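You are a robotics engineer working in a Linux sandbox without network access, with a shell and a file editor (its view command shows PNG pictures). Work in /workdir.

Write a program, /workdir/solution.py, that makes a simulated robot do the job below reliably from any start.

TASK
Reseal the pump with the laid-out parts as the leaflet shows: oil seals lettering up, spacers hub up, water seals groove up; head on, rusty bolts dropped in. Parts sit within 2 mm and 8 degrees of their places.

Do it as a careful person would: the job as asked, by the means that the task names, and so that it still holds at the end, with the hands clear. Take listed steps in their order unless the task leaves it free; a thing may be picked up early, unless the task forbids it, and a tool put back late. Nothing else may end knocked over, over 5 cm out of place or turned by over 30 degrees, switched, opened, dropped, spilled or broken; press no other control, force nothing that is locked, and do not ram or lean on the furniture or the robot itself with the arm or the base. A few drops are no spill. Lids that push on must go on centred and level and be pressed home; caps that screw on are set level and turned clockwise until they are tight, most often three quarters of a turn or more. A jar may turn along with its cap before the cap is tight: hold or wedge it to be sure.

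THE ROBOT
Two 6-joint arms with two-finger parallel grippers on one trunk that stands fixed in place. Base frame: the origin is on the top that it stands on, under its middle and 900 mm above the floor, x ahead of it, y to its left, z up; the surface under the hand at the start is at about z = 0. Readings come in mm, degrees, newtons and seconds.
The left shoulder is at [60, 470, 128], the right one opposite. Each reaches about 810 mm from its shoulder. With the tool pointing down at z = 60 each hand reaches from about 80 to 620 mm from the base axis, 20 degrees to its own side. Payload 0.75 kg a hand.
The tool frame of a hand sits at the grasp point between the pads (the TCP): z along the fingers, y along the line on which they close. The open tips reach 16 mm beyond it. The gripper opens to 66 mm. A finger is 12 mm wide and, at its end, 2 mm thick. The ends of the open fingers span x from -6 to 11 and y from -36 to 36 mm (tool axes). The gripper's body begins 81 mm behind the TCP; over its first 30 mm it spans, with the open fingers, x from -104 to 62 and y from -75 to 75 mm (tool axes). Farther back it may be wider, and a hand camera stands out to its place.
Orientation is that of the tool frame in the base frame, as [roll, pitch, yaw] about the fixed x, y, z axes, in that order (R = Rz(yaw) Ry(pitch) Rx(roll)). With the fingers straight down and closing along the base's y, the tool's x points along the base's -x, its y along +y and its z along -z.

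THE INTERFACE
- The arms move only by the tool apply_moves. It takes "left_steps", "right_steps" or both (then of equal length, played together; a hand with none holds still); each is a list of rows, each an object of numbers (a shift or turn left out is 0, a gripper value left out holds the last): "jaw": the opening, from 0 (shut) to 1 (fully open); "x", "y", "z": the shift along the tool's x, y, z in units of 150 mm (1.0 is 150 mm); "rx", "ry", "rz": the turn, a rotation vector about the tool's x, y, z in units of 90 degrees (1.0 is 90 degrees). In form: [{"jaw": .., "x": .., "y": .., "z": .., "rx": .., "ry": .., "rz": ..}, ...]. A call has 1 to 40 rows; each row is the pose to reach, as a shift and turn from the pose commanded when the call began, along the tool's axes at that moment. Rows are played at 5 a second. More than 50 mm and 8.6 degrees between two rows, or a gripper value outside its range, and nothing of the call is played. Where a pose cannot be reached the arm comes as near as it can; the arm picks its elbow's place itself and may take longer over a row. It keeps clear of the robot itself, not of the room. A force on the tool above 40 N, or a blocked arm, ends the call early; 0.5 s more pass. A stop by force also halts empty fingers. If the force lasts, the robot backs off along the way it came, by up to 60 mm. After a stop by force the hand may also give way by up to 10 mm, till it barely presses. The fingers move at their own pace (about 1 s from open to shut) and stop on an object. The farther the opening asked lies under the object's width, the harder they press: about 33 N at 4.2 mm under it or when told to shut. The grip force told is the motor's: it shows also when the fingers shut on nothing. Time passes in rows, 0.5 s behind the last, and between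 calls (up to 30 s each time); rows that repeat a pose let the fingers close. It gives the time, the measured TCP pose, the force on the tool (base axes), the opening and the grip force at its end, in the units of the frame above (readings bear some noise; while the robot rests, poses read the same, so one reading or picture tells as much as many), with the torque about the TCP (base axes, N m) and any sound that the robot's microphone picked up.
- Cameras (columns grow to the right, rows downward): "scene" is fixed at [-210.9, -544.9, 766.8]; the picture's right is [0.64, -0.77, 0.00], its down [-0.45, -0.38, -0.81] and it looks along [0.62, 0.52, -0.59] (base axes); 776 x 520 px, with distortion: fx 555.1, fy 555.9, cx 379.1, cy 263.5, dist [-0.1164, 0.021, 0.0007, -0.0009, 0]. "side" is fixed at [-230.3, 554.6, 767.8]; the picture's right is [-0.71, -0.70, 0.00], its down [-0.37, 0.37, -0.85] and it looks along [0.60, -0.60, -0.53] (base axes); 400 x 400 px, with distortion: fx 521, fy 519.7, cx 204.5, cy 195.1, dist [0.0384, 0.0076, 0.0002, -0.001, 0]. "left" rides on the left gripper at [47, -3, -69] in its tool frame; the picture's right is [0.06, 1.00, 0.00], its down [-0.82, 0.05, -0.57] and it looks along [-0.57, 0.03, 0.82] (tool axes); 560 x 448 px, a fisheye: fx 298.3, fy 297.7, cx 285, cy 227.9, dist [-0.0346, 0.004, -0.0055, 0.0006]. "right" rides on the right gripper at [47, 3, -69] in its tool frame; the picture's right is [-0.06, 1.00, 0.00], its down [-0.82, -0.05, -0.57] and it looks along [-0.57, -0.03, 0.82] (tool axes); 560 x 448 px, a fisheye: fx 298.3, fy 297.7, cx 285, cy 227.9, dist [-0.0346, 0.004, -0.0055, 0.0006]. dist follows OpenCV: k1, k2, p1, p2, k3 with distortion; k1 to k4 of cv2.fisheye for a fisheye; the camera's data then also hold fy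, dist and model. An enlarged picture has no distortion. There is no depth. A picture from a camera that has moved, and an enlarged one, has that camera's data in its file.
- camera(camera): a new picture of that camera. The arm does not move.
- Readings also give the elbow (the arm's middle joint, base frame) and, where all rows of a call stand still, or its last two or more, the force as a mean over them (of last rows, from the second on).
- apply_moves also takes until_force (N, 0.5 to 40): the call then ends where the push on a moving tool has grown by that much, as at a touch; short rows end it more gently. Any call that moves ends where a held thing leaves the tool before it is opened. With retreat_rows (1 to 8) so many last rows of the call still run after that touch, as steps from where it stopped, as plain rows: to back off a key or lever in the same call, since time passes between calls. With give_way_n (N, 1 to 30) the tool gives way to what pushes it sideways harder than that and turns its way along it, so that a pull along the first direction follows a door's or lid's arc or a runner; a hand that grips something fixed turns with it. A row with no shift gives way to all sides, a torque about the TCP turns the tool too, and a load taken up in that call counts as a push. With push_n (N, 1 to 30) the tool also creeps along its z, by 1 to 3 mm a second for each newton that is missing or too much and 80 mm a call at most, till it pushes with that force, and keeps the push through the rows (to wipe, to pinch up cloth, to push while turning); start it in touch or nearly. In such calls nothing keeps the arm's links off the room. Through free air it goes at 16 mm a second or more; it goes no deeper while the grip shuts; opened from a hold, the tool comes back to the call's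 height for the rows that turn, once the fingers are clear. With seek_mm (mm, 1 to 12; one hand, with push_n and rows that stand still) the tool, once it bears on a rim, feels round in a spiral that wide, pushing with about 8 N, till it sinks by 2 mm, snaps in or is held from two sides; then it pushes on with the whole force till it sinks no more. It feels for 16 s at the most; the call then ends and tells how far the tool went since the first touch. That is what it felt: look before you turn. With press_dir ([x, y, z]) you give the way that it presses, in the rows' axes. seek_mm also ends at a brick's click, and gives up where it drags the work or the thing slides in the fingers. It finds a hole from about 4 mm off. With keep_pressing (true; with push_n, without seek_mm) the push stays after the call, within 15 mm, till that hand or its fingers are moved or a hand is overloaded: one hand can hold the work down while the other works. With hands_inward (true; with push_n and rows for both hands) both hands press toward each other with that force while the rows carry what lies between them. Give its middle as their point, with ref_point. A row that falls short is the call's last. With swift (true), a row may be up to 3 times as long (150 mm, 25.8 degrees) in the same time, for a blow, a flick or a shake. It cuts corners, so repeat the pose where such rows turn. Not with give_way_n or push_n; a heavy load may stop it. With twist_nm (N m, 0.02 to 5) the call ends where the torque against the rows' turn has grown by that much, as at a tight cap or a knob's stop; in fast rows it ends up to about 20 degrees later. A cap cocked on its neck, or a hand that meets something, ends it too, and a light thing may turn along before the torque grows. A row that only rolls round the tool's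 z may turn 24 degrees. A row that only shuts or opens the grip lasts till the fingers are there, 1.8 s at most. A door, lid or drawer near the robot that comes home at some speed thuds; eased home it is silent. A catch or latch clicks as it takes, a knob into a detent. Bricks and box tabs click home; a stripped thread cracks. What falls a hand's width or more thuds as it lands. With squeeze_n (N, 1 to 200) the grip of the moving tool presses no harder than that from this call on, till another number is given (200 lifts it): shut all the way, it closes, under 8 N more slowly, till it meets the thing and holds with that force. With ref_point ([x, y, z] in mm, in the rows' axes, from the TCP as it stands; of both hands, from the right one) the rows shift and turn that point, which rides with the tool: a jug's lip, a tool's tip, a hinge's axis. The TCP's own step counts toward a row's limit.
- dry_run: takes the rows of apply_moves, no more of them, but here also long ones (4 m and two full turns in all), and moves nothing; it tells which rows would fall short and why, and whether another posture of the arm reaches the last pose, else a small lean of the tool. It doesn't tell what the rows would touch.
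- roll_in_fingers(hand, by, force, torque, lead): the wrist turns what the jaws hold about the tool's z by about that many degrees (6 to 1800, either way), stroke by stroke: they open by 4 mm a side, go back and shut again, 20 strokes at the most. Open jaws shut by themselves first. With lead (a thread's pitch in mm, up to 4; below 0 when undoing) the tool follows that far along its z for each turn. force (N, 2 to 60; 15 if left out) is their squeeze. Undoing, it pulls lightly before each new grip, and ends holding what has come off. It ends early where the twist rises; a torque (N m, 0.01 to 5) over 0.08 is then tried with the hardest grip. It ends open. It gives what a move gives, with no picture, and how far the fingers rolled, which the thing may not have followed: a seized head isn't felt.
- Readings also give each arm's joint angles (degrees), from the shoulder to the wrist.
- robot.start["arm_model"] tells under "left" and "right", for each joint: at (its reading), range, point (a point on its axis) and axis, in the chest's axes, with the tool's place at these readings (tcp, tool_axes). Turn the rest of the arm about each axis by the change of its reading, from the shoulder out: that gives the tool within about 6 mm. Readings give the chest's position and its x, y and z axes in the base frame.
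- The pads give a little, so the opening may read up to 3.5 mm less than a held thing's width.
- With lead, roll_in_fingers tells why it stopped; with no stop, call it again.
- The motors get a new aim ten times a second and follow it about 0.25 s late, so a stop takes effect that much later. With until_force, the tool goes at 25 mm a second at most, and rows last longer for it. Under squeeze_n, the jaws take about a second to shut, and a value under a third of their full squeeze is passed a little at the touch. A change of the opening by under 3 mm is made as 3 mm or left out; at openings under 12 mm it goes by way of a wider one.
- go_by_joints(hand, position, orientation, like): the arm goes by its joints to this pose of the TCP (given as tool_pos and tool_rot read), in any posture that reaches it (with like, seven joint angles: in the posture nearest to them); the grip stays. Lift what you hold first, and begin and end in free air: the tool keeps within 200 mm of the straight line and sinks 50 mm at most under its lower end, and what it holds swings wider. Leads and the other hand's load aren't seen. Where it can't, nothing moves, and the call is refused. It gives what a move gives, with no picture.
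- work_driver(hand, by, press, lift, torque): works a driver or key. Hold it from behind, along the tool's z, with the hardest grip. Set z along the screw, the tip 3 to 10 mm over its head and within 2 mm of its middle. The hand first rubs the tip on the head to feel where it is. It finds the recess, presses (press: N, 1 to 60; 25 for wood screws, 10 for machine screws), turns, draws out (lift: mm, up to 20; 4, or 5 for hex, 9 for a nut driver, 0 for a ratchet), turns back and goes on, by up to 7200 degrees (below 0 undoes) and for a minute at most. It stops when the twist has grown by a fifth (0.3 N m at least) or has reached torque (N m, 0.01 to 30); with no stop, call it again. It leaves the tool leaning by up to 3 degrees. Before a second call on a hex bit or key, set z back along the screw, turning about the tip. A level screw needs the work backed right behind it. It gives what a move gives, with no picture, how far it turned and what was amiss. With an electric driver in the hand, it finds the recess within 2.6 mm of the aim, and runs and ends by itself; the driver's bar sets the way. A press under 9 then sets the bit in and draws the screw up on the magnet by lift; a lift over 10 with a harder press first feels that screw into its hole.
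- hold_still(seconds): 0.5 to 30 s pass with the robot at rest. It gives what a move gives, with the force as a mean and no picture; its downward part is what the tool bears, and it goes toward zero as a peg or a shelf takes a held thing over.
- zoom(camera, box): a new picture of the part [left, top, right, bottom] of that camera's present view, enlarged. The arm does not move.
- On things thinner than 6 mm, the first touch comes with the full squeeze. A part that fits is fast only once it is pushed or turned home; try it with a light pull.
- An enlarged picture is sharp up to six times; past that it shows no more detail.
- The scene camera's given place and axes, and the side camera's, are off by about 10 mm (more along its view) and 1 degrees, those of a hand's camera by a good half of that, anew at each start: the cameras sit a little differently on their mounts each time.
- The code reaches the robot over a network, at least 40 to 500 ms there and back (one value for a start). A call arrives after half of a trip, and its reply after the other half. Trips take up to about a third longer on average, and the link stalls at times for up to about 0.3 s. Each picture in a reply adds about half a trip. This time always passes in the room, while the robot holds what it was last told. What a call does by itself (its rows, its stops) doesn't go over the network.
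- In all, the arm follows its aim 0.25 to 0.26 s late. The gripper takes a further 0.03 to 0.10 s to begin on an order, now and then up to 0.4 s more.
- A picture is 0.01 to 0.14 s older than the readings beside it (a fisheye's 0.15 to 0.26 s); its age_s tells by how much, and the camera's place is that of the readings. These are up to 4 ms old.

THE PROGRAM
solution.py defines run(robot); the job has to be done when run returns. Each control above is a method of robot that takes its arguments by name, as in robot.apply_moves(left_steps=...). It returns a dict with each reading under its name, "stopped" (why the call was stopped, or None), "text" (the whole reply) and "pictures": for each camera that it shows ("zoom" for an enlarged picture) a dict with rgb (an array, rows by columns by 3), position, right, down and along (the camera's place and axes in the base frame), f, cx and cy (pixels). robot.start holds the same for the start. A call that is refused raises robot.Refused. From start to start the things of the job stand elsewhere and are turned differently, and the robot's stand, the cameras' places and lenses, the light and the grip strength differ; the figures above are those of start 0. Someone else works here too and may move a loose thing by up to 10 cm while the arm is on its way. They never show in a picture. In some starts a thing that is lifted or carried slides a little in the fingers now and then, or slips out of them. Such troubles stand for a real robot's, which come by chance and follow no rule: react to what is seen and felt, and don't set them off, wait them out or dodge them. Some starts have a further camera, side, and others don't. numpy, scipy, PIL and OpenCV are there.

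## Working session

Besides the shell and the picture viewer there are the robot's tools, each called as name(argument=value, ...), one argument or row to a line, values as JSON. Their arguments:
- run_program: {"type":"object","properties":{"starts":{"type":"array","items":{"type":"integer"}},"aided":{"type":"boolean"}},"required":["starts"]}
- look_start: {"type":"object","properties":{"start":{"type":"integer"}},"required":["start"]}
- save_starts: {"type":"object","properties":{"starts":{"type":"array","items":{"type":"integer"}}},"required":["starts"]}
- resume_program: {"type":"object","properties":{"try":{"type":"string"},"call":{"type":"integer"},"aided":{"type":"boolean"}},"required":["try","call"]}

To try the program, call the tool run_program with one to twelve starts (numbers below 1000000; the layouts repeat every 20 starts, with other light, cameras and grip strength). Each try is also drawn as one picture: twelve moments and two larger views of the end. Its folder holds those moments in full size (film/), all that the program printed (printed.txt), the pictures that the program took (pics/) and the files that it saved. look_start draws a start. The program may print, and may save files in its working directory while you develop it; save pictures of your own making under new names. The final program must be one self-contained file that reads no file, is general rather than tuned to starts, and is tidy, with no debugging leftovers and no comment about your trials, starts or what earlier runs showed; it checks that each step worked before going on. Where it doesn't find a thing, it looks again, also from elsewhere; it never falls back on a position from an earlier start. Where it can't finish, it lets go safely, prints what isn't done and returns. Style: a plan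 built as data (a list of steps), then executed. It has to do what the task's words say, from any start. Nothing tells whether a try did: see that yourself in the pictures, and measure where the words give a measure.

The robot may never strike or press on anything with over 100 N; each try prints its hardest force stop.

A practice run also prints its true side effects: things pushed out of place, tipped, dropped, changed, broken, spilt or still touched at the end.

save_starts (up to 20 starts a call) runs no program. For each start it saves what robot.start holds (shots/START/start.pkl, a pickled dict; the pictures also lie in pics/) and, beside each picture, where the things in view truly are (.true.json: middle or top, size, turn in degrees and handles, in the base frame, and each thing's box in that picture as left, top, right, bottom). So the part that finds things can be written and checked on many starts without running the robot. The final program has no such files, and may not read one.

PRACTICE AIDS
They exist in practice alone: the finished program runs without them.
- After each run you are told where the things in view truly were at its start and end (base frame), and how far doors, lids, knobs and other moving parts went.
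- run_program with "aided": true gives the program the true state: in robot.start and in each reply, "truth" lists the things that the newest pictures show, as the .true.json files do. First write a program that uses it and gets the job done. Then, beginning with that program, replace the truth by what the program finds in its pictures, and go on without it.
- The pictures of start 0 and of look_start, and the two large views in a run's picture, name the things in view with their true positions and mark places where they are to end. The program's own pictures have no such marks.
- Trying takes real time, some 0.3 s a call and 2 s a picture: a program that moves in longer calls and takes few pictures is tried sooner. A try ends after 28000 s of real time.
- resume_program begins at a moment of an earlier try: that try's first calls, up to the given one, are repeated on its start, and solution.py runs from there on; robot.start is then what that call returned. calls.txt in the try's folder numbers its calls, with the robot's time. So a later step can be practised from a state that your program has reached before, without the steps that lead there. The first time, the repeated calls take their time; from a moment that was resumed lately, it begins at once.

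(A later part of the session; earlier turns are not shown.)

run_program(
  starts=[28,29,30,31,32,53,34,35,56,37,38,39],
)

```text
start 28: the program ran to its end; ended at 2205 s after 1123 calls; force stops 5, the hardest at 45 N; side effects: none; picture: runs/029_start28/film.png
truly, at the start (base frame, mm): oil seal middle [471.0, 186.0, 2.0], turned 75.0 degrees; oil seal middle [554.0, 6.0, 2.0], turned -28.0 degrees; oil seal middle [399.0, -120.0, 2.0], turned -103.0 degrees; clean brass spacer middle [268.0, 127.0, 4.0], turned -87.0 degrees; clean brass spacer middle [401.0, 112.0, 4.0], turned 98.0 degrees; scuffed brass spacer middle [561.0, 195.0, 4.0], turned -43.0 degrees; water seal middle [311.0, -42.0, 3.0], turned -63.0 degrees; water seal middle [264.0, 55.0, 3.0], turned -101.0 degrees; water seal middle [344.0, -104.0, 3.0], turned 137.0 degrees; brass pump head middle [509.0, 113.0, 24.0], turned 2.0 degrees; rusty bolt middle [494.0, 25.0, 4.0], turned 12.0 degrees; rusty bolt middle [329.0, 116.0, 4.0], turned -2.0 degrees; rusty bolt middle [270.0, 90.0, 4.0], turned 180.0 degrees; rusty bolt middle [219.0, 115.0, 4.0], turned -93.0 degrees; rusty bolt middle [222.0, 24.0, 4.0], turned -100.0 degrees; press ram middle [550.0, -410.0, 208.0], slid to -0.0 (shut 0.0, open 50.0)
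truly, at the end (base frame, mm): oil seal middle [390.0, 280.0, 84.0], turned 102.0 degrees; oil seal middle [420.0, 305.0, 84.0], turned 150.0 degrees; oil seal middle [390.0, 310.0, 84.0], turned -21.0 degrees; clean brass spacer middle [391.0, 310.0, 91.0], turned -49.0 degrees; clean brass spacer middle [390.0, 340.0, 86.0], turned 157.0 degrees; scuffed brass spacer middle [389.0, 280.0, 92.0], turned -67.0 degrees; water seal middle [408.0, 325.0, 84.0], turned 13.0 degrees; water seal middle [403.0, 280.0, 93.0], turned -116.0 degrees; water seal middle [390.0, 340.0, 93.0], turned -28.0 degrees; brass pump head middle [391.0, 311.0, 112.0], turned -86.0 degrees; rusty bolt middle [494.0, 25.0, 4.0], turned 12.0 degrees; rusty bolt middle [329.0, 116.0, 4.0], turned -2.0 degrees; rusty bolt middle [270.0, 90.0, 4.0], turned 180.0 degrees; rusty bolt middle [219.0, 115.0, 4.0], turned -93.0 degrees; rusty bolt middle [222.0, 24.0, 4.0], turned -100.0 degrees; valve plug middle [388.0, 343.0, 136.0], turned -86.0 degrees
truly, parts that move: press ram slides from 0 (shut) to 50 (open) mm: -0 at the start, -0 to -0 on the way, -0 at the end; torn carton flap turns from 0 (shut) to 120 (open) degrees: -0 at the start, -0 to -0 on the way, -0 at the end; left pump plunger slides from -4 (shut) to 4 (open) mm: -0 at the start, -4.2 to -0 on the way, -4.2 at the end; right pump plunger slides from -4 (shut) to 4 (open) mm: -3.5 at the start, -4.2 to -3.5 on the way, -4.2 at the end; middle pump plunger slides from -4 (shut) to 4 (open) mm: 3.5 at the start, -4.2 to 4.2 on the way, -4.2 at the end; pump hand wheel turns from 0 (shut) to 360 (open) degrees: 0 at the start, 0 to 0 on the way, 0 at the end; bottom left spares cabinet drawer slides from 0 (shut) to 125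 (open) mm: 0 at the start, 0 to 0 on the way, 0 at the end
..X......X calls 1123 real 4645 cpu 104 rss 359

start 29: the program ran to its end; ended at 1092 s after 562 calls; force stops 0; side effects: none; picture: runs/029_start29/film.png
truly, at the start (base frame, mm): oil seal middle [460.0, 74.0, 2.0], turned 117.0 degrees; oil seal middle [445.0, 28.0, 2.0], turned 37.0 degrees; oil seal middle [384.0, 26.0, 2.0], turned 160.0 degrees; clean brass spacer middle [387.0, 73.0, 4.0], turned -37.0 degrees; clean brass spacer middle [246.0, -146.0, 4.0], turned 136.0 degrees; scuffed brass spacer middle [337.0, -196.0, 4.0], turned 27.0 degrees; water seal middle [281.0, 93.0, 3.0], turned -146.0 degrees; water seal middle [497.0, -225.0, 3.0], turned 56.0 degrees; water seal middle [237.0, -213.0, 3.0], turned -12.0 degrees; brass pump head middle [561.0, 59.0, 24.0], turned -170.0 degrees; rusty bolt middle [407.0, -44.0, 4.0], turned -24.0 degrees; rusty bolt middle [330.0, 11.0, 4.0], turned 20.0 degrees; rusty bolt middle [274.0, 2.0, 4.0], turned -175.0 degrees; rusty bolt middle [213.0, 11.0, 4.0], turned -94.0 degrees; rusty bolt middle [223.0, -56.0, 4.0], turned -92.0 degrees; middle pump plunger middle [390.0, 210.0, 91.0], slid to 3.5 (shut -4.0, open 4.0)
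truly, at the end (base frame, mm): oil seal middle [390.0, 210.0, 84.0], turned 115.0 degrees; oil seal middle [390.0, 240.0, 84.0], turned -4.0 degrees; oil seal middle [390.0, 180.0, 84.0], turned 149.0 degrees; clean brass spacer middle [390.0, 209.0, 91.0], turned -109.0 degrees; clean brass spacer middle [389.0, 240.0, 91.0], turned -126.0 degrees; scuffed brass spacer middle [390.0, 180.0, 91.0], turned 129.0 degrees; water seal middle [390.0, 180.0, 97.0], turned -108.0 degrees; water seal middle [390.0, 240.0, 97.0], turned -172.0 degrees; water seal middle [390.0, 210.0, 97.0], turned 88.0 degrees; brass pump head middle [197.0, 93.0, 25.0], turned -60.0 degrees; rusty bolt middle [407.0, -44.0, 4.0], turned -24.0 degrees; rusty bolt middle [330.0, 11.0, 4.0], turned 20.0 degrees; rusty bolt middle [274.0, 2.0, 4.0], turned -175.0 degrees; rusty bolt middle [197.0, -1.0, 4.0], turned 158.0 degrees; rusty bolt middle [223.0, -56.0, 4.0], turned -92.0 degrees; tiny o-ring middle [230.0, -421.0, 5.0], turned -72.0 degrees
truly, parts that move: middle pump plunger slides from -4 (shut) to 4 (open) mm: 3.5 at the start, -4.2 to 3.5 on the way, -4.2 at the end; torn carton flap turns from 0 (shut) to 120 (open) degrees: -0 at the start, -0 to -0 on the way, -0 at the end; pump hand wheel turns from 0 (shut) to 360 (open) degrees: 0 at the start, 0 to 0 on the way, 0 at the end; right pump plunger slides from -4 (shut) to 4 (open) mm: -3.5 at the start, -4.2 to -3.5 on the way, -4.2 at the end; left pump plunger slides from -4 (shut) to 4 (open) mm: -0 at the start, -4.2 to -0 on the way, -4.2 at the end
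.........X calls 562 real 1875 cpu 72 rss 349

start 30: the program ran to its end; ended at 2386 s after 991 calls; force stops 1, the hardest at 40 N; side effects: none; picture: runs/029_start30/film.png
truly, at the start (base frame, mm): oil seal middle [329.0, -211.0, 2.0], turned -171.0 degrees; oil seal middle [478.0, 38.0, 2.0], turned 149.0 degrees; oil seal middle [273.0, -170.0, 2.0], turned 35.0 degrees; clean brass spacer middle [427.0, -85.0, 4.0], turned 97.0 degrees; clean brass spacer middle [329.0, -3.0, 4.0], turned 83.0 degrees; scuffed brass spacer middle [416.0, -9.0, 4.0], turned -29.0 degrees; water seal middle [216.0, 33.0, 3.0], turned -169.0 degrees; water seal middle [237.0, -273.0, 3.0], turned -116.0 degrees; water seal middle [387.0, -261.0, 3.0], turned 116.0 degrees; brass pump head middle [527.0, -82.0, 24.0], turned -2.0 degrees; rusty bolt middle [389.0, -128.0, 4.0], turned -8.0 degrees; rusty bolt middle [375.0, 39.0, 4.0], turned -2.0 degrees; rusty bolt middle [280.0, -48.0, 4.0], turned 178.0 degrees; rusty bolt middle [222.0, -35.0, 4.0], turned -93.0 degrees; rusty bolt middle [221.0, -144.0, 4.0], turned -75.0 degrees; middle pump plunger middle [390.0, 160.0, 91.0], slid to 3.5 (shut -4.0, open 4.0)
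truly, at the end (base frame, mm): oil seal middle [390.0, 190.0, 84.0], turned -59.0 degrees; oil seal middle [390.0, 130.0, 84.0], turned -171.0 degrees; oil seal middle [390.0, 160.0, 84.0], turned 113.0 degrees; clean brass spacer middle [390.0, 190.0, 91.0], turned -172.0 degrees; clean brass spacer middle [390.0, 160.0, 91.0], turned 128.0 degrees; scuffed brass spacer middle [390.0, 130.0, 91.0], turned -66.0 degrees; water seal middle [390.0, 130.0, 97.0], turned 165.0 degrees; water seal middle [390.0, 160.0, 97.0], turned -9.0 degrees; water seal middle [390.0, 190.0, 97.0], turned -160.0 degrees; brass pump head middle [389.0, 161.0, 106.0], turned -90.0 degrees; rusty bolt middle [367.0, 160.0, 102.0], turned 102.0 degrees; rusty bolt middle [411.0, 215.0, 102.0], turned -101.0 degrees; rusty bolt middle [367.0, 106.0, 92.0], turned 34.0 degrees; rusty bolt middle [411.0, 106.0, 92.0], turned -101.0 degrees; rusty bolt middle [367.0, 215.0, 102.0], turned 51.0 degrees; tiny o-ring middle [229.0, -479.0, 5.0], turned -83.0 degrees
truly, parts that move: middle pump plunger slides from -4 (shut) to 4 (open) mm: 3.5 at the start, -4.2 to 3.5 on the way, -4.2 at the end; torn carton flap turns from 0 (shut) to 120 (open) degrees: -0 at the start, -0 to -0 on the way, -0 at the end; left pump plunger slides from -4 (shut) to 4 (open) mm: -0 at the start, -4.2 to -0 on the way, -4.2 at the end; right pump plunger slides from -4 (shut) to 4 (open) mm: -3.5 at the start, -4.2 to -3.5 on the way, -4.2 at the end
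...............X calls 991 real 5061 cpu 69 rss 347

start 31: the program ran to its end; ended at 1435 s after 696 calls; force stops 0; side effects: none; picture: runs/029_start31/film.png
truly, at the start (base frame, mm): oil seal middle [288.0, 89.0, 2.0], turned 20.0 degrees; oil seal middle [453.0, -220.0, 2.0], turned -148.0 degrees; oil seal middle [354.0, -275.0, 2.0], turned 6.0 degrees; clean brass spacer middle [468.0, 77.0, 4.0], turned -144.0 degrees; clean brass spacer middle [447.0, 23.0, 4.0], turned -171.0 degrees; scuffed brass spacer middle [431.0, -26.0, 4.0], turned -87.0 degrees; water seal middle [351.0, -25.0, 4.0], turned -98.0 degrees; water seal middle [304.0, -181.0, 3.0], turned -134.0 degrees; water seal middle [382.0, 74.0, 3.0], turned 27.0 degrees; brass pump head middle [562.0, 4.0, 24.0], turned 79.0 degrees; rusty bolt middle [472.0, -80.0, 4.0], turned 7.0 degrees; rusty bolt middle [370.0, 24.0, 4.0], turned 4.0 degrees; rusty bolt middle [284.0, 28.0, 4.0], turned 178.0 degrees; rusty bolt middle [220.0, 23.0, 4.0], turned -69.0 degrees; rusty bolt middle [225.0, -73.0, 4.0], turned -82.0 degrees; middle pump plunger middle [390.0, 210.0, 91.0], slid to 3.5 (shut -4.0, open 4.0)
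truly, at the end (base frame, mm): oil seal middle [390.0, 180.0, 84.0], turned 40.0 degrees; oil seal middle [390.0, 210.0, 84.0], turned -19.0 degrees; oil seal middle [390.0, 240.0, 84.0], turned 140.0 degrees; clean brass spacer middle [390.0, 210.0, 91.0], turned 142.0 degrees; clean brass spacer middle [390.0, 240.0, 91.0], turned 143.0 degrees; scuffed brass spacer middle [390.0, 180.0, 91.0], turned -23.0 degrees; water seal middle [390.0, 210.0, 97.0], turned -164.0 degrees; water seal middle [390.0, 240.0, 97.0], turned -68.0 degrees; water seal middle [390.0, 180.0, 97.0], turned -51.0 degrees; brass pump head middle [390.0, 211.0, 106.0], turned -90.0 degrees; rusty bolt middle [368.0, 210.0, 92.0], turned 31.0 degrees; rusty bolt middle [368.0, 157.0, 92.0], turned 53.0 degrees; rusty bolt middle [412.0, 265.0, 92.0], turned -169.0 degrees; rusty bolt middle [412.0, 157.0, 92.0], turned -127.0 degrees; rusty bolt middle [368.0, 265.0, 92.0], turned 33.0 degrees; valve plug middle [390.0, 241.0, 133.0], turned -90.0 degrees
truly, parts that move: middle pump plunger slides from -4 (shut) to 4 (open) mm: 3.5 at the start, -4.2 to 3.5 on the way, -4.2 at the end; torn carton flap turns from 0 (shut) to 120 (open) degrees: -0 at the start, -0 to -0 on the way, -0 at the end; pump hand wheel turns from 0 (shut) to 360 (open) degrees: 0 at the start, 0 to 0 on the way, 0 at the end; left pump plunger slides from -4 (shut) to 4 (open) mm: -0 at the start, -4.2 to -0 on the way, -4.2 at the end; right pump plunger slides from -4 (shut) to 4 (open) mm: -3.5 at the start, -4.2 to -3.5 on the way, -4.2 at the end
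................ calls 696 real 2758 cpu 53 rss 347

start 32: the program ran to its end; ended at 1985 s after 942 calls; force stops 0; side effects: none; picture: runs/029_start32/film.png
truly, at the start (base frame, mm): oil seal middle [346.0, -165.0, 2.0], turned 93.0 degrees; oil seal middle [265.0, -184.0, 2.0], turned 132.0 degrees; oil seal middle [429.0, 63.0, 2.0], turned -132.0 degrees; clean brass spacer middle [481.0, -129.0, 4.0], turned -175.0 degrees; clean brass spacer middle [397.0, 175.0, 4.0], turned 135.0 degrees; scuffed brass spacer middle [304.0, -112.0, 4.0], turned 102.0 degrees; water seal middle [271.0, 85.0, 3.0], turned -84.0 degrees; water seal middle [278.0, 189.0, 3.0], turned -153.0 degrees; water seal middle [221.0, -11.0, 3.0], turned 85.0 degrees; brass pump head middle [518.0, 149.0, 24.0], turned 105.0 degrees; rusty bolt middle [478.0, 23.0, 4.0], turned -4.0 degrees; rusty bolt middle [354.0, 130.0, 4.0], turned -1.0 degrees; rusty bolt middle [299.0, 123.0, 4.0], turned -179.0 degrees; rusty bolt middle [219.0, 116.0, 4.0], turned -68.0 degrees; rusty bolt middle [215.0, 57.0, 4.0], turned -68.0 degrees; right pump plunger middle [390.0, 280.0, 84.0], slid to -3.5 (shut -4.0, open 4.0)
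truly, at the end (base frame, mm): oil seal middle [390.0, 340.0, 84.0], turned 164.0 degrees; oil seal middle [390.0, 310.0, 84.0], turned -131.0 degrees; oil seal middle [390.0, 280.0, 84.0], turned -142.0 degrees; clean brass spacer middle [390.0, 340.0, 91.0], turned -67.0 degrees; scuffed brass spacer middle [390.0, 280.0, 91.0], turned -158.0 degrees; water seal middle [390.0, 280.0, 97.0], turned -153.0 degrees; brass pump head middle [390.0, 310.0, 106.0], turned -90.0 degrees; rusty bolt middle [478.0, 23.0, 4.0], turned -4.0 degrees; rusty bolt middle [368.0, 310.0, 92.0], turned -11.0 degrees; rusty bolt middle [412.0, 364.0, 92.0], turned -79.0 degrees; rusty bolt middle [412.0, 256.0, 92.0], turned -104.0 degrees; rusty bolt middle [367.0, 256.0, 92.0], turned 79.0 degrees; valve plug middle [390.0, 340.0, 133.0], turned -90.0 degrees; valve plug middle [390.0, 310.0, 133.0], turned -90.0 degrees; valve plug middle [389.0, 280.0, 133.0], turned -90.0 degrees; left pump plunger middle [390.0, 340.0, 83.0], slid to -4.2 (shut -4.0, open 4.0)
truly, parts that move: right pump plunger slides from -4 (shut) to 4 (open) mm: -3.5 at the start, -4.2 to -3.5 on the way, -4.2 at the end; left pump plunger slides from -4 (shut) to 4 (open) mm: -0 at the start, -4.2 to -0 on the way, -4.2 at the end; torn carton flap turns from 0 (shut) to 120 (open) degrees: -0 at the start, -0 to -0 on the way, -0 at the end; middle pump plunger slides from -4 (shut) to 4 (open) mm: 3.5 at the start, -4.2 to 3.5 on the way, -4.2 at the end; press ram slides from 0 (shut) to 50 (open) mm: -0 at the start, -0 to -0 on the way, -0 at the end; pump hand wheel turns from 0 (shut) to 360 (open) degrees: 0 at the start, 0 to 0 on the way, 0 at the end
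.............X.. calls 942 real 3852 cpu 80 rss 371

start 53: the program ran to its end; ended at 1300 s after 653 calls; force stops 4, the hardest at 40 N; side effects: none; picture: runs/029_start53/film.png
truly, at the start (base frame, mm): oil seal middle [567.0, -70.0, 2.0], turned -6.0 degrees; oil seal middle [394.0, 20.0, 2.0], turned -160.0 degrees; oil seal middle [339.0, -121.0, 2.0], turned -172.0 degrees; clean brass spacer middle [270.0, 4.0, 6.0], turned -46.0 degrees; clean brass spacer middle [293.0, -144.0, 4.0], turned 55.0 degrees; scuffed brass spacer middle [441.0, 106.0, 4.0], turned -130.0 degrees; water seal middle [378.0, -243.0, 3.0], turned -102.0 degrees; water seal middle [229.0, -156.0, 3.0], turned 122.0 degrees; water seal middle [379.0, 123.0, 3.0], turned 109.0 degrees; brass pump head middle [554.0, 87.0, 24.0], turned 64.0 degrees; rusty bolt middle [458.0, 34.0, 4.0], turned -26.0 degrees; rusty bolt middle [361.0, 59.0, 4.0], turned -1.0 degrees; rusty bolt middle [302.0, 54.0, 4.0], turned 175.0 degrees; rusty bolt middle [231.0, 69.0, 4.0], turned -98.0 degrees; rusty bolt middle [218.0, 8.0, 4.0], turned -104.0 degrees; right pump plunger middle [390.0, 230.0, 84.0], slid to -3.5 (shut -4.0, open 4.0)
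truly, at the end (base frame, mm): oil seal middle [390.0, 290.0, 84.0], turned 72.0 degrees; oil seal middle [390.0, 230.0, 84.0], turned -158.0 degrees; oil seal middle [390.0, 260.0, 84.0], turned -62.0 degrees; clean brass spacer middle [390.0, 260.0, 91.0], turned -68.0 degrees; clean brass spacer middle [390.0, 290.0, 91.0], turned 161.0 degrees; scuffed brass spacer middle [390.0, 230.0, 91.0], turned -98.0 degrees; water seal middle [390.0, 290.0, 97.0], turned 32.0 degrees; water seal middle [390.0, 260.0, 97.0], turned -158.0 degrees; water seal middle [390.0, 230.0, 97.0], turned 54.0 degrees; brass pump head middle [390.0, 261.0, 106.0], turned -91.0 degrees; rusty bolt middle [368.0, 261.0, 92.0], turned 34.0 degrees; rusty bolt middle [368.0, 315.0, 92.0], turned 100.0 degrees; rusty bolt middle [413.0, 314.0, 92.0], turned -79.0 degrees; rusty bolt middle [412.0, 206.0, 92.0], turned -124.0 degrees; rusty bolt middle [367.0, 207.0, 92.0], turned 79.0 degrees; valve plug middle [391.0, 291.0, 133.0], turned -91.0 degrees
truly, parts that move: right pump plunger slides from -4 (shut) to 4 (open) mm: -3.5 at the start, -4.2 to -3.5 on the way, -4.2 at the end; left pump plunger slides from -4 (shut) to 4 (open) mm: -0 at the start, -4.2 to -0 on the way, -4.2 at the end; torn carton flap turns from 0 (shut) to 120 (open) degrees: -0 at the start, -0 to -0 on the way, -0 at the end; middle pump plunger slides from -4 (shut) to 4 (open) mm: 3.5 at the start, -4.2 to 3.5 on the way, -4.2 at the end
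................ calls 653 real 2584 cpu 54 rss 347

start 34: the program ran to its end; ended at 2273 s after 991 calls; force stops 0; side effects: none; picture: runs/029_start34/film.png
truly, at the start (base frame, mm): oil seal middle [411.0, 182.0, 2.0], turned 56.0 degrees; oil seal middle [261.0, -119.0, 2.0], turned -174.0 degrees; oil seal middle [375.0, 43.0, 2.0], turned 27.0 degrees; clean brass spacer middle [533.0, -103.0, 4.0], turned 34.0 degrees; clean brass spacer middle [414.0, 129.0, 4.0], turned 133.0 degrees; scuffed brass spacer middle [561.0, -17.0, 4.0], turned -92.0 degrees; water seal middle [275.0, -162.0, 3.0], turned -40.0 degrees; water seal middle [223.0, -29.0, 3.0], turned 101.0 degrees; water seal middle [533.0, 112.0, 3.0], turned -82.0 degrees; brass pump head middle [543.0, 186.0, 24.0], turned -174.0 degrees; rusty bolt middle [510.0, 36.0, 4.0], turned 25.0 degrees; rusty bolt middle [480.0, 107.0, 4.0], turned 17.0 degrees; rusty bolt middle [271.0, 123.0, 4.0], turned 179.0 degrees; rusty bolt middle [227.0, 120.0, 4.0], turned -96.0 degrees; rusty bolt middle [217.0, 47.0, 4.0], turned -66.0 degrees; middle pump plunger middle [390.0, 310.0, 91.0], slid to 3.5 (shut -4.0, open 4.0)
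truly, at the end (base frame, mm): oil seal middle [390.0, 340.0, 84.0], turned -61.0 degrees; oil seal middle [390.0, 310.0, 84.0], turned 77.0 degrees; clean brass spacer middle [390.0, 309.0, 91.0], turned 172.0 degrees; scuffed brass spacer middle [391.0, 280.0, 91.0], turned -51.0 degrees; water seal middle [390.0, 340.0, 97.0], turned 41.0 degrees; water seal middle [390.0, 280.0, 97.0], turned 101.0 degrees; water seal middle [390.0, 310.0, 97.0], turned -160.0 degrees; brass pump head middle [391.0, 309.0, 106.0], turned -89.0 degrees; rusty bolt middle [369.0, 309.0, 102.0], turned 66.0 degrees; rusty bolt middle [367.0, 363.0, 102.0], turned 17.0 degrees; rusty bolt middle [411.0, 364.0, 102.0], turned -32.0 degrees; rusty bolt middle [714.0, 230.0, 4.0], turned -77.0 degrees; rusty bolt middle [370.0, 255.0, 102.0], turned 57.0 degrees; valve plug middle [390.0, 339.0, 133.0], turned -89.0 degrees; valve plug middle [391.0, 309.0, 133.0], turned -89.0 degrees; left pump plunger middle [390.0, 340.0, 83.0], slid to -4.2 (shut -4.0, open 4.0)
truly, parts that move: middle pump plunger slides from -4 (shut) to 4 (open) mm: 3.5 at the start, -4.2 to 3.5 on the way, -4.1 at the end; left pump plunger slides from -4 (shut) to 4 (open) mm: -0 at the start, -4.2 to -0 on the way, -4.2 at the end; torn carton flap turns from 0 (shut) to 120 (open) degrees: -0 at the start, -0 to -0 on the way, -0 at the end; right pump plunger slides from -4 (shut) to 4 (open) mm: -3.5 at the start, -4.2 to -3.5 on the way, -4.2 at the end
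..........X....X calls 991 real 4864 cpu 69 rss 356

start 35: the program ran to its end; ended at 1677 s after 829 calls; force stops 0; side effects: none; picture: runs/029_start35/film.png
truly, at the start (base frame, mm): oil seal middle [223.0, -113.0, 2.0], turned -62.0 degrees; oil seal middle [395.0, 8.0, 2.0], turned -83.0 degrees; oil seal middle [523.0, -62.0, 2.0], turned 7.0 degrees; clean brass spacer middle [288.0, -80.0, 6.0], turned -49.0 degrees; clean brass spacer middle [245.0, -161.0, 4.0], turned 160.0 degrees; scuffed brass spacer middle [388.0, 69.0, 4.0], turned -89.0 degrees; water seal middle [347.0, -79.0, 4.0], turned 169.0 degrees; water seal middle [539.0, 78.0, 3.0], turned 138.0 degrees; water seal middle [479.0, 94.0, 3.0], turned 81.0 degrees; brass pump head middle [534.0, 11.0, 24.0], turned -4.0 degrees; rusty bolt middle [396.0, -32.0, 4.0], turned 5.0 degrees; rusty bolt middle [310.0, 20.0, 4.0], turned -3.0 degrees; rusty bolt middle [276.0, -22.0, 4.0], turned -178.0 degrees; rusty bolt middle [260.0, 22.0, 4.0], turned -87.0 degrees; rusty bolt middle [212.0, 4.0, 4.0], turned -97.0 degrees; right pump plunger middle [390.0, 180.0, 84.0], slid to -3.5 (shut -4.0, open 4.0)
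truly, at the end (base frame, mm): oil seal middle [390.0, 210.0, 84.0], turned 7.0 degrees; oil seal middle [390.0, 240.0, 85.0], turned 59.0 degrees; clean brass spacer middle [288.0, -80.0, 6.0], turned -49.0 degrees; clean brass spacer middle [245.0, -161.0, 4.0], turned 160.0 degrees; scuffed brass spacer middle [390.0, 179.0, 91.0], turned -153.0 degrees; water seal middle [392.0, 198.0, 92.0], turned -34.0 degrees; water seal middle [392.0, 206.0, 102.0], turned -99.0 degrees; water seal middle [390.0, 180.0, 98.0], turned 47.0 degrees; brass pump head middle [534.0, 11.0, 24.0], turned -4.0 degrees; rusty bolt middle [396.0, -32.0, 4.0], turned 5.0 degrees; rusty bolt middle [310.0, 20.0, 4.0], turned -3.0 degrees; rusty bolt middle [276.0, -22.0, 4.0], turned -178.0 degrees; rusty bolt middle [260.0, 22.0, 4.0], turned -87.0 degrees; rusty bolt middle [212.0, 4.0, 4.0], turned -97.0 degrees; seal carrier middle [350.0, -400.0, 6.0], turned -70.0 degrees; tiny o-ring middle [208.0, -356.0, 5.0], turned -72.0 degrees
truly, parts that move: right pump plunger slides from -4 (shut) to 4 (open) mm: -3.5 at the start, -4.2 to -3.5 on the way, -4.2 at the end; torn carton flap turns from 0 (shut) to 120 (open) degrees: -0 at the start, -0 to -0 on the way, -0 at the end; pump hand wheel turns from 0 (shut) to 360 (open) degrees: 0 at the start, 0 to 0 on the way, 0 at the end; left pump plunger slides from -4 (shut) to 4 (open) mm: -0 at the start, -4.2 to -0 on the way, -4.2 at the end; middle pump plunger slides from -4 (shut) to 4 (open) mm: 3.5 at the start, -4.2 to 3.5 on the way, -4.2 at the end
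....XX.X calls 829 real 2862 cpu 112 rss 360

start 56: the program ran to its end; ended at 1078 s after 564 calls; force stops 1, the hardest at 40 N; side effects: none; picture: runs/029_start56/film.png
truly, at the start (base frame, mm): oil seal middle [437.0, -51.0, 2.0], turned -37.0 degrees; oil seal middle [513.0, 76.0, 2.0], turned -78.0 degrees; oil seal middle [217.0, -161.0, 2.0], turned -88.0 degrees; clean brass spacer middle [424.0, 70.0, 4.0], turned 20.0 degrees; clean brass spacer middle [342.0, -73.0, 6.0], turned 33.0 degrees; scuffed brass spacer middle [333.0, -248.0, 4.0], turned -93.0 degrees; water seal middle [474.0, 89.0, 3.0], turned -177.0 degrees; water seal middle [268.0, -159.0, 3.0], turned -65.0 degrees; water seal middle [369.0, 80.0, 3.0], turned -98.0 degrees; brass pump head middle [567.0, -40.0, 24.0], turned 170.0 degrees; rusty bolt middle [435.0, -15.0, 4.0], turned 1.0 degrees; rusty bolt middle [368.0, 11.0, 4.0], turned 4.0 degrees; rusty bolt middle [305.0, 19.0, 4.0], turned -178.0 degrees; rusty bolt middle [240.0, 20.0, 4.0], turned -75.0 degrees; rusty bolt middle [221.0, -52.0, 4.0], turned -94.0 degrees; right pump plunger middle [390.0, 180.0, 84.0], slid to -3.5 (shut -4.0, open 4.0)
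truly, at the end (base frame, mm): oil seal middle [390.0, 210.0, 84.0], turned 35.0 degrees; oil seal middle [390.0, 180.0, 84.0], turned -127.0 degrees; clean brass spacer middle [390.0, 210.0, 91.0], turned 103.0 degrees; clean brass spacer middle [390.0, 240.0, 91.0], turned 104.0 degrees; scuffed brass spacer middle [390.0, 180.0, 91.0], turned 10.0 degrees; water seal middle [390.0, 210.0, 97.0], turned -167.0 degrees; water seal middle [390.0, 240.0, 97.0], turned 8.0 degrees; water seal middle [390.0, 180.0, 97.0], turned -158.0 degrees; brass pump head middle [143.0, 251.0, 25.0], turned -134.0 degrees; rusty bolt middle [435.0, -15.0, 4.0], turned 1.0 degrees; rusty bolt middle [368.0, 11.0, 4.0], turned 4.0 degrees; rusty bolt middle [305.0, 19.0, 4.0], turned -178.0 degrees; rusty bolt middle [240.0, 20.0, 4.0], turned -75.0 degrees; rusty bolt middle [221.0, -52.0, 4.0], turned -94.0 degrees; tiny o-ring middle [242.0, -463.0, 5.0], turned -80.0 degrees; white sorting tray middle [242.0, -463.0, 9.0], turned -80.0 degrees
truly, parts that move: right pump plunger slides from -4 (shut) to 4 (open) mm: -3.5 at the start, -4.2 to -3.5 on the way, -4.2 at the end; torn carton flap turns from 0 (shut) to 120 (open) degrees: -0 at the start, -0 to -0 on the way, -0 at the end; left pump plunger slides from -4 (shut) to 4 (open) mm: -0 at the start, -4.2 to -0 on the way, -4.2 at the end; middle pump plunger slides from -4 (shut) to 4 (open) mm: 3.5 at the start, -4.2 to 3.5 on the way, -4.2 at the end; pump hand wheel turns from 0 (shut) to 360 (open) degrees: 0 at the start, 0 to 0 on the way, 0 at the end
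.........X calls 564 real 1895 cpu 70 rss 347

start 37: the program ran to its end; ended at 1688 s after 780 calls; force stops 0; side effects: none; picture: runs/029_start37/film.png
truly, at the start (base frame, mm): oil seal middle [301.0, -231.0, 2.0], turned 148.0 degrees; oil seal middle [387.0, -24.0, 2.0], turned 88.0 degrees; oil seal middle [274.0, 46.0, 2.0], turned 36.0 degrees; clean brass spacer middle [211.0, -69.0, 4.0], turned 137.0 degrees; clean brass spacer middle [343.0, 125.0, 4.0], turned 59.0 degrees; scuffed brass spacer middle [400.0, 106.0, 4.0], turned 43.0 degrees; water seal middle [253.0, 141.0, 3.0], turned 6.0 degrees; water seal middle [476.0, -164.0, 3.0], turned 79.0 degrees; water seal middle [418.0, 42.0, 3.0], turned -161.0 degrees; brass pump head middle [564.0, 78.0, 24.0], turned 115.0 degrees; rusty bolt middle [467.0, 31.0, 4.0], turned -23.0 degrees; rusty bolt middle [348.0, 63.0, 4.0], turned 4.0 degrees; rusty bolt middle [283.0, 83.0, 4.0], turned 172.0 degrees; rusty bolt middle [225.0, 68.0, 4.0], turned -102.0 degrees; rusty bolt middle [229.0, 10.0, 4.0], turned -80.0 degrees; right pump plunger middle [390.0, 230.0, 84.0], slid to -3.5 (shut -4.0, open 4.0)
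truly, at the end (base frame, mm): oil seal middle [390.0, 290.0, 84.0], turned -98.0 degrees; oil seal middle [390.0, 260.0, 84.0], turned 143.0 degrees; oil seal middle [390.0, 230.0, 84.0], turned 98.0 degrees; clean brass spacer middle [391.0, 290.0, 91.0], turned -175.0 degrees; clean brass spacer middle [390.0, 260.0, 91.0], turned -7.0 degrees; scuffed brass spacer middle [389.0, 230.0, 91.0], turned 80.0 degrees; water seal middle [390.0, 230.0, 97.0], turned 14.0 degrees; water seal middle [390.0, 290.0, 97.0], turned 157.0 degrees; water seal middle [390.0, 260.0, 97.0], turned 177.0 degrees; brass pump head middle [390.0, 259.0, 106.0], turned -92.0 degrees; rusty bolt middle [467.0, 31.0, 4.0], turned -23.0 degrees; rusty bolt middle [348.0, 63.0, 4.0], turned 4.0 degrees; rusty bolt middle [414.0, 313.0, 102.0], turned -124.0 degrees; rusty bolt middle [410.0, 204.0, 102.0], turned -148.0 degrees; rusty bolt middle [365.0, 207.0, 102.0], turned 34.0 degrees; valve plug middle [391.0, 289.0, 133.0], turned -92.0 degrees
truly, parts that move: right pump plunger slides from -4 (shut) to 4 (open) mm: -3.5 at the start, -4.2 to -3.5 on the way, -4.2 at the end; left pump plunger slides from -4 (shut) to 4 (open) mm: -0 at the start, -4.2 to -0 on the way, -4.2 at the end; torn carton flap turns from 0 (shut) to 120 (open) degrees: -0 at the start, -0 to -0 on the way, -0 at the end; middle pump plunger slides from -4 (shut) to 4 (open) mm: 3.5 at the start, -4.2 to 3.5 on the way, -4.2 at the end
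............. calls 780 real 3854 cpu 71 rss 347

start 38: the program ran to its end; ended at 1858 s after 984 calls; force stops 0; side effects: none; picture: runs/029_start38/film.png
truly, at the start (base frame, mm): oil seal middle [218.0, -76.0, 2.0], turned -92.0 degrees; oil seal middle [457.0, 3.0, 3.0], turned 43.0 degrees; oil seal middle [442.0, -188.0, 2.0], turned -38.0 degrees; clean brass spacer middle [373.0, -234.0, 4.0], turned -27.0 degrees; clean brass spacer middle [297.0, -120.0, 4.0], turned 35.0 degrees; scuffed brass spacer middle [345.0, 116.0, 4.0], turned 7.0 degrees; water seal middle [441.0, 143.0, 3.0], turned 172.0 degrees; water seal middle [284.0, 14.0, 3.0], turned 81.0 degrees; water seal middle [557.0, 0.0, 3.0], turned -168.0 degrees; brass pump head middle [569.0, 146.0, 24.0], turned -1.0 degrees; rusty bolt middle [422.0, 66.0, 4.0], turned -7.0 degrees; rusty bolt middle [347.0, 70.0, 4.0], turned -23.0 degrees; rusty bolt middle [289.0, 63.0, 4.0], turned 165.0 degrees; rusty bolt middle [210.0, 62.0, 4.0], turned -89.0 degrees; rusty bolt middle [216.0, 6.0, 4.0], turned -71.0 degrees; right pump plunger middle [390.0, 230.0, 84.0], slid to -3.5 (shut -4.0, open 4.0)
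truly, at the end (base frame, mm): oil seal middle [390.0, 230.0, 84.0], turned -95.0 degrees; oil seal middle [406.0, 275.0, 85.0], turned -61.0 degrees; oil seal middle [390.0, 290.0, 84.0], turned 69.0 degrees; clean brass spacer middle [390.0, 290.0, 91.0], turned 94.0 degrees; clean brass spacer middle [390.0, 260.0, 86.0], turned -50.0 degrees; scuffed brass spacer middle [390.0, 230.0, 91.0], turned -23.0 degrees; water seal middle [390.0, 230.0, 97.0], turned -169.0 degrees; water seal middle [390.0, 260.0, 93.0], turned 120.0 degrees; water seal middle [390.0, 290.0, 98.0], turned -105.0 degrees; brass pump head middle [387.0, 260.0, 109.0], turned -91.0 degrees; rusty bolt middle [422.0, 66.0, 4.0], turned -7.0 degrees; rusty bolt middle [365.0, 206.0, 102.0], turned 33.0 degrees; rusty bolt middle [411.0, 314.0, 102.0], turned -131.0 degrees; rusty bolt middle [409.0, 206.0, 102.0], turned -117.0 degrees; rusty bolt middle [216.0, 6.0, 4.0], turned -71.0 degrees; valve plug middle [384.0, 290.0, 136.0], turned -91.0 degrees
truly, parts that move: right pump plunger slides from -4 (shut) to 4 (open) mm: -3.5 at the start, -4.2 to -3.5 on the way, -4.2 at the end; left pump plunger slides from -4 (shut) to 4 (open) mm: -0 at the start, -4.2 to -0 on the way, -4.2 at the end; torn carton flap turns from 0 (shut) to 120 (open) degrees: -0 at the start, -0 to -0 on the way, -0 at the end; middle pump plunger slides from -4 (shut) to 4 (open) mm: 3.5 at the start, -4.2 to 4.2 on the way, -4.2 at the end; press ram slides from 0 (shut) to 50 (open) mm: -0 at the start, -0 to -0 on the way, -0 at the end
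............. calls 984 real 3708 cpu 77 rss 348

start 39: the program ran to its end; ended at 1760 s after 789 calls; force stops 0; side effects: none; picture: runs/029_start39/film.png
truly, at the start (base frame, mm): oil seal middle [206.0, -166.0, 2.0], turned -19.0 degrees; oil seal middle [364.0, 57.0, 2.0], turned -58.0 degrees; oil seal middle [503.0, -239.0, 2.0], turned 170.0 degrees; clean brass spacer middle [479.0, 15.0, 4.0], turned -180.0 degrees; clean brass spacer middle [266.0, -52.0, 6.0], turned 171.0 degrees; scuffed brass spacer middle [431.0, 71.0, 4.0], turned 18.0 degrees; water seal middle [298.0, 87.0, 3.0], turned -28.0 degrees; water seal middle [318.0, -221.0, 3.0], turned 72.0 degrees; water seal middle [305.0, -172.0, 3.0], turned -17.0 degrees; brass pump head middle [554.0, 92.0, 24.0], turned -4.0 degrees; rusty bolt middle [418.0, -9.0, 4.0], turned 13.0 degrees; rusty bolt middle [315.0, 25.0, 4.0], turned 8.0 degrees; rusty bolt middle [274.0, -10.0, 4.0], turned 168.0 degrees; rusty bolt middle [221.0, 16.0, 4.0], turned -91.0 degrees; rusty bolt middle [222.0, -86.0, 4.0], turned -75.0 degrees; right pump plunger middle [390.0, 180.0, 84.0], slid to -3.5 (shut -4.0, open 4.0)
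truly, at the end (base frame, mm): oil seal middle [390.0, 210.0, 84.0], turned 53.0 degrees; oil seal middle [390.0, 180.0, 84.0], turned -7.0 degrees; oil seal middle [390.0, 240.0, 84.0], turned -61.0 degrees; clean brass spacer middle [390.0, 240.0, 91.0], turned -31.0 degrees; clean brass spacer middle [390.0, 210.0, 91.0], turned 173.0 degrees; scuffed brass spacer middle [390.0, 180.0, 91.0], turned -39.0 degrees; water seal middle [390.0, 180.0, 97.0], turned -51.0 degrees; water seal middle [390.0, 240.0, 97.0], turned 168.0 degrees; water seal middle [390.0, 210.0, 97.0], turned 82.0 degrees; brass pump head middle [390.0, 211.0, 106.0], turned -90.0 degrees; rusty bolt middle [368.0, 210.0, 92.0], turned 34.0 degrees; rusty bolt middle [412.0, 265.0, 92.0], turned -101.0 degrees; rusty bolt middle [368.0, 156.0, 92.0], turned 56.0 degrees; rusty bolt middle [412.0, 156.0, 92.0], turned -124.0 degrees; rusty bolt middle [368.0, 264.0, 92.0], turned 34.0 degrees; tiny o-ring middle [227.0, -459.0, 5.0], turned -88.0 degrees
truly, parts that move: right pump plunger slides from -4 (shut) to 4 (open) mm: -3.5 at the start, -4.2 to -3.5 on the way, -4.2 at the end; pump hand wheel turns from 0 (shut) to 360 (open) degrees: 0 at the start, 0 to 0 on the way, 0 at the end; torn carton flap turns from 0 (shut) to 120 (open) degrees: -0 at the start, -0 to -0 on the way, -0 at the end; middle pump plunger slides from -4 (shut) to 4 (open) mm: 3.5 at the start, -4.2 to 3.5 on the way, -4.2 at the end; left pump plunger slides from -4 (shut) to 4 (open) mm: -0 at the start, -4.2 to -0 on the way, -4.2 at the end
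................ calls 789 real 3346 cpu 67 rss 348
```

```bash
cd /workdir; cp -r dev/src /tmp/src_029; for k in 28 29 30 32 34 35 56 37 38 31 53 39; do echo "--- $k"; grep -E "LOST|FAILED|STOPPED|not held|TIME|Error" runs/029_start$k/out.txt | sed -E 's/stopped in row [0-9]+ //; s/\(the readings.*//; s/; the comm.*//' | cut -c1-110; grep -E "=== STEP" runs/029_start$k/out.txt | awk -F'[][]' '{printf "%s ", $2}'; echo; done
```

```text
--- 28
[4] STOPPED (right hand): the force on the tool passed its limit at 40 N 
[124] LOST the oil seal is not on its plunger
[244] LOST no oil seal was found
[288] LOST no oil seal was found
[332] LOST no oil seal was found
[376] LOST no oil seal was found
[376] FAILED Lost('no oil seal was found')
[380] LOST the scuffed spacer is not where it lay
[438] not held scuffed spacer 0.00
[444] STOPPED (left hand): the force on the tool passed its limit at 45 N 
[453] STOPPED (left hand): the force on the tool passed its limit at 42 N 
[464] STOPPED (left hand): the force on the tool passed its limit at 44 N 
[471] LOST the scuffed spacer is not where it lay
[737] STOPPED (left hand): the held thing left the tool
[808] STOPPED (left hand): the force on the tool passed its limit at 45 N 
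[822] not held water seal 30.30
[838] not held water seal 30.30
[858] STOPPED (left hand): the held thing left the tool
[1121] FAILED Failed('the head does not sit on the pump')
0 84 244 378 557 575 594 618 666 897 
--- 29
[85] LOST the oil seal is not where it lay
[202] not held scuffed spacer 27.70
[327] STOPPED (left hand): the held thing left the tool
[417] STOPPED (left hand): the held thing left the tool
[422] LOST the head is not in the fingers
[468] LOST the head is not where it stood
[514] LOST the head is not where it stood
[560] LOST the head is not where it stood
[560] FAILED Lost('the head is not where it stood')
0 83 154 172 223 242 275 305 349 391 
--- 30
[179] not held scuffed spacer 0.00
[313] STOPPED (right hand): the held thing left the tool
[413] STOPPED (right hand): the force on the tool passed its limit at 40 N 
[989] FAILED Failed('not all bolts drop into the pump')
0 98 134 168 211 231 264 302 363 400 453 508 576 600 637 675 
--- 32
[316] STOPPED (left hand): the held thing left the tool
[562] LOST the bolt is not where it lay
[740] FAILED Failed('the bolt does not go into its hole')
[744] LOST the bolt is not where it lay
[789] LOST the bolt is not where it lay
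0 80 115 145 176 194 225 246 304 330 370 401 520 557 742 878 
--- 34
[204] STOPPED (right hand): the held thing left the tool
[205] not held clean spacer 0.00
[517] FAILED Failed('the bolt does not go into its hole')
[589] LOST the bolt is not where it lay
[989] FAILED Failed('not all bolts drop into the pump')
0 84 103 142 175 195 248 270 304 341 387 519 551 587 665 703 
--- 35
[169] LOST the clean spacer is not where it lay
[213] LOST the clean spacer is not where it lay
[257] LOST the clean spacer is not where it lay
[301] LOST the clean spacer is not where it lay
[301] FAILED Lost('the clean spacer is not where it lay')
[305] LOST the clean spacer is not where it lay
[349] LOST the clean spacer is not where it lay
[393] LOST the clean spacer is not where it lay
[437] LOST the clean spacer is not where it lay
[437] FAILED Lost('the clean spacer is not where it lay')
[528] STOPPED (left hand): the held thing left the tool
[627] LOST the water seal is not on its plunger
[721] LOST the water seal is not on its plunger
[776] LOST no water seal was found
[827] LOST no water seal was found
[827] FAILED Lost('no water seal was found')
0 81 115 148 167 303 439 503 
--- 56
[195] STOPPED (left hand): the held thing left the tool
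[196] not held clean spacer 0.00
[258] STOPPED (left hand): the held thing left the tool
[396] STOPPED (right hand): the force on the tool passed its limit at 40 N 
[424] LOST the head is not in the fingers
[470] LOST the head is not where it stood
[516] LOST the head is not where it stood
[562] LOST the head is not where it stood
[562] FAILED Lost('the head is not where it stood')
0 81 116 153 188 216 249 293 338 382 
--- 37
[84] LOST the oil seal is not where it lay
[245] not held clean spacer 3.00
[264] not held clean spacer 3.20
[277] not held clean spacer 0.00
[293] not held clean spacer 0.90
[302] not held clean spacer 0.00
[402] STOPPED (right hand): the held thing left the tool
[778] TIME CAP
0 82 164 200 221 307 329 351 389 449 504 603 648 
--- 38
[91] not held oil seal 0.00
[97] LOST the oil seal is not where it lay
[243] STOPPED (left hand): the held thing left the tool
[245] not held clean spacer 0.00
[336] not held clean spacer 28.10
[355] not held clean spacer 28.10
[376] not held clean spacer 28.10
[398] not held clean spacer 28.10
[425] LOST the clean spacer is not where it lay
[700] STOPPED (left hand): the held thing left the tool
[982] TIME CAP
0 82 166 200 219 317 508 539 675 723 827 927 946 
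--- 31
[230] not held clean spacer 28.10
0 84 116 150 189 209 251 281 311 345 410 479 518 551 582 619 
--- 53
[330] not held water seal 20.80
[341] STOPPED (left hand): the held thing left the tool
[375] STOPPED (left hand): the force on the tool passed its limit at 40 N 
[377] STOPPED (left hand): the force on the tool passed its limit at 40 N 
[379] STOPPED (left hand): the force on the tool passed its limit at 40 N 
[381] STOPPED (left hand): the force on the tool passed its limit at 40 N 
0 80 114 148 169 188 224 251 303 361 425 462 486 537 571 605 
--- 39
[173] not held clean spacer 0.00
[178] LOST the clean spacer is not where it lay
[250] STOPPED (left hand): the held thing left the tool
[251] not held clean spacer 0.00
[256] LOST the clean spacer is not where it lay
[355] STOPPED (left hand): the held thing left the tool
[490] STOPPED (right hand): the held thing left the tool
0 80 112 144 163 241 333 422 477 516 556 600 634 676 708 741 
```

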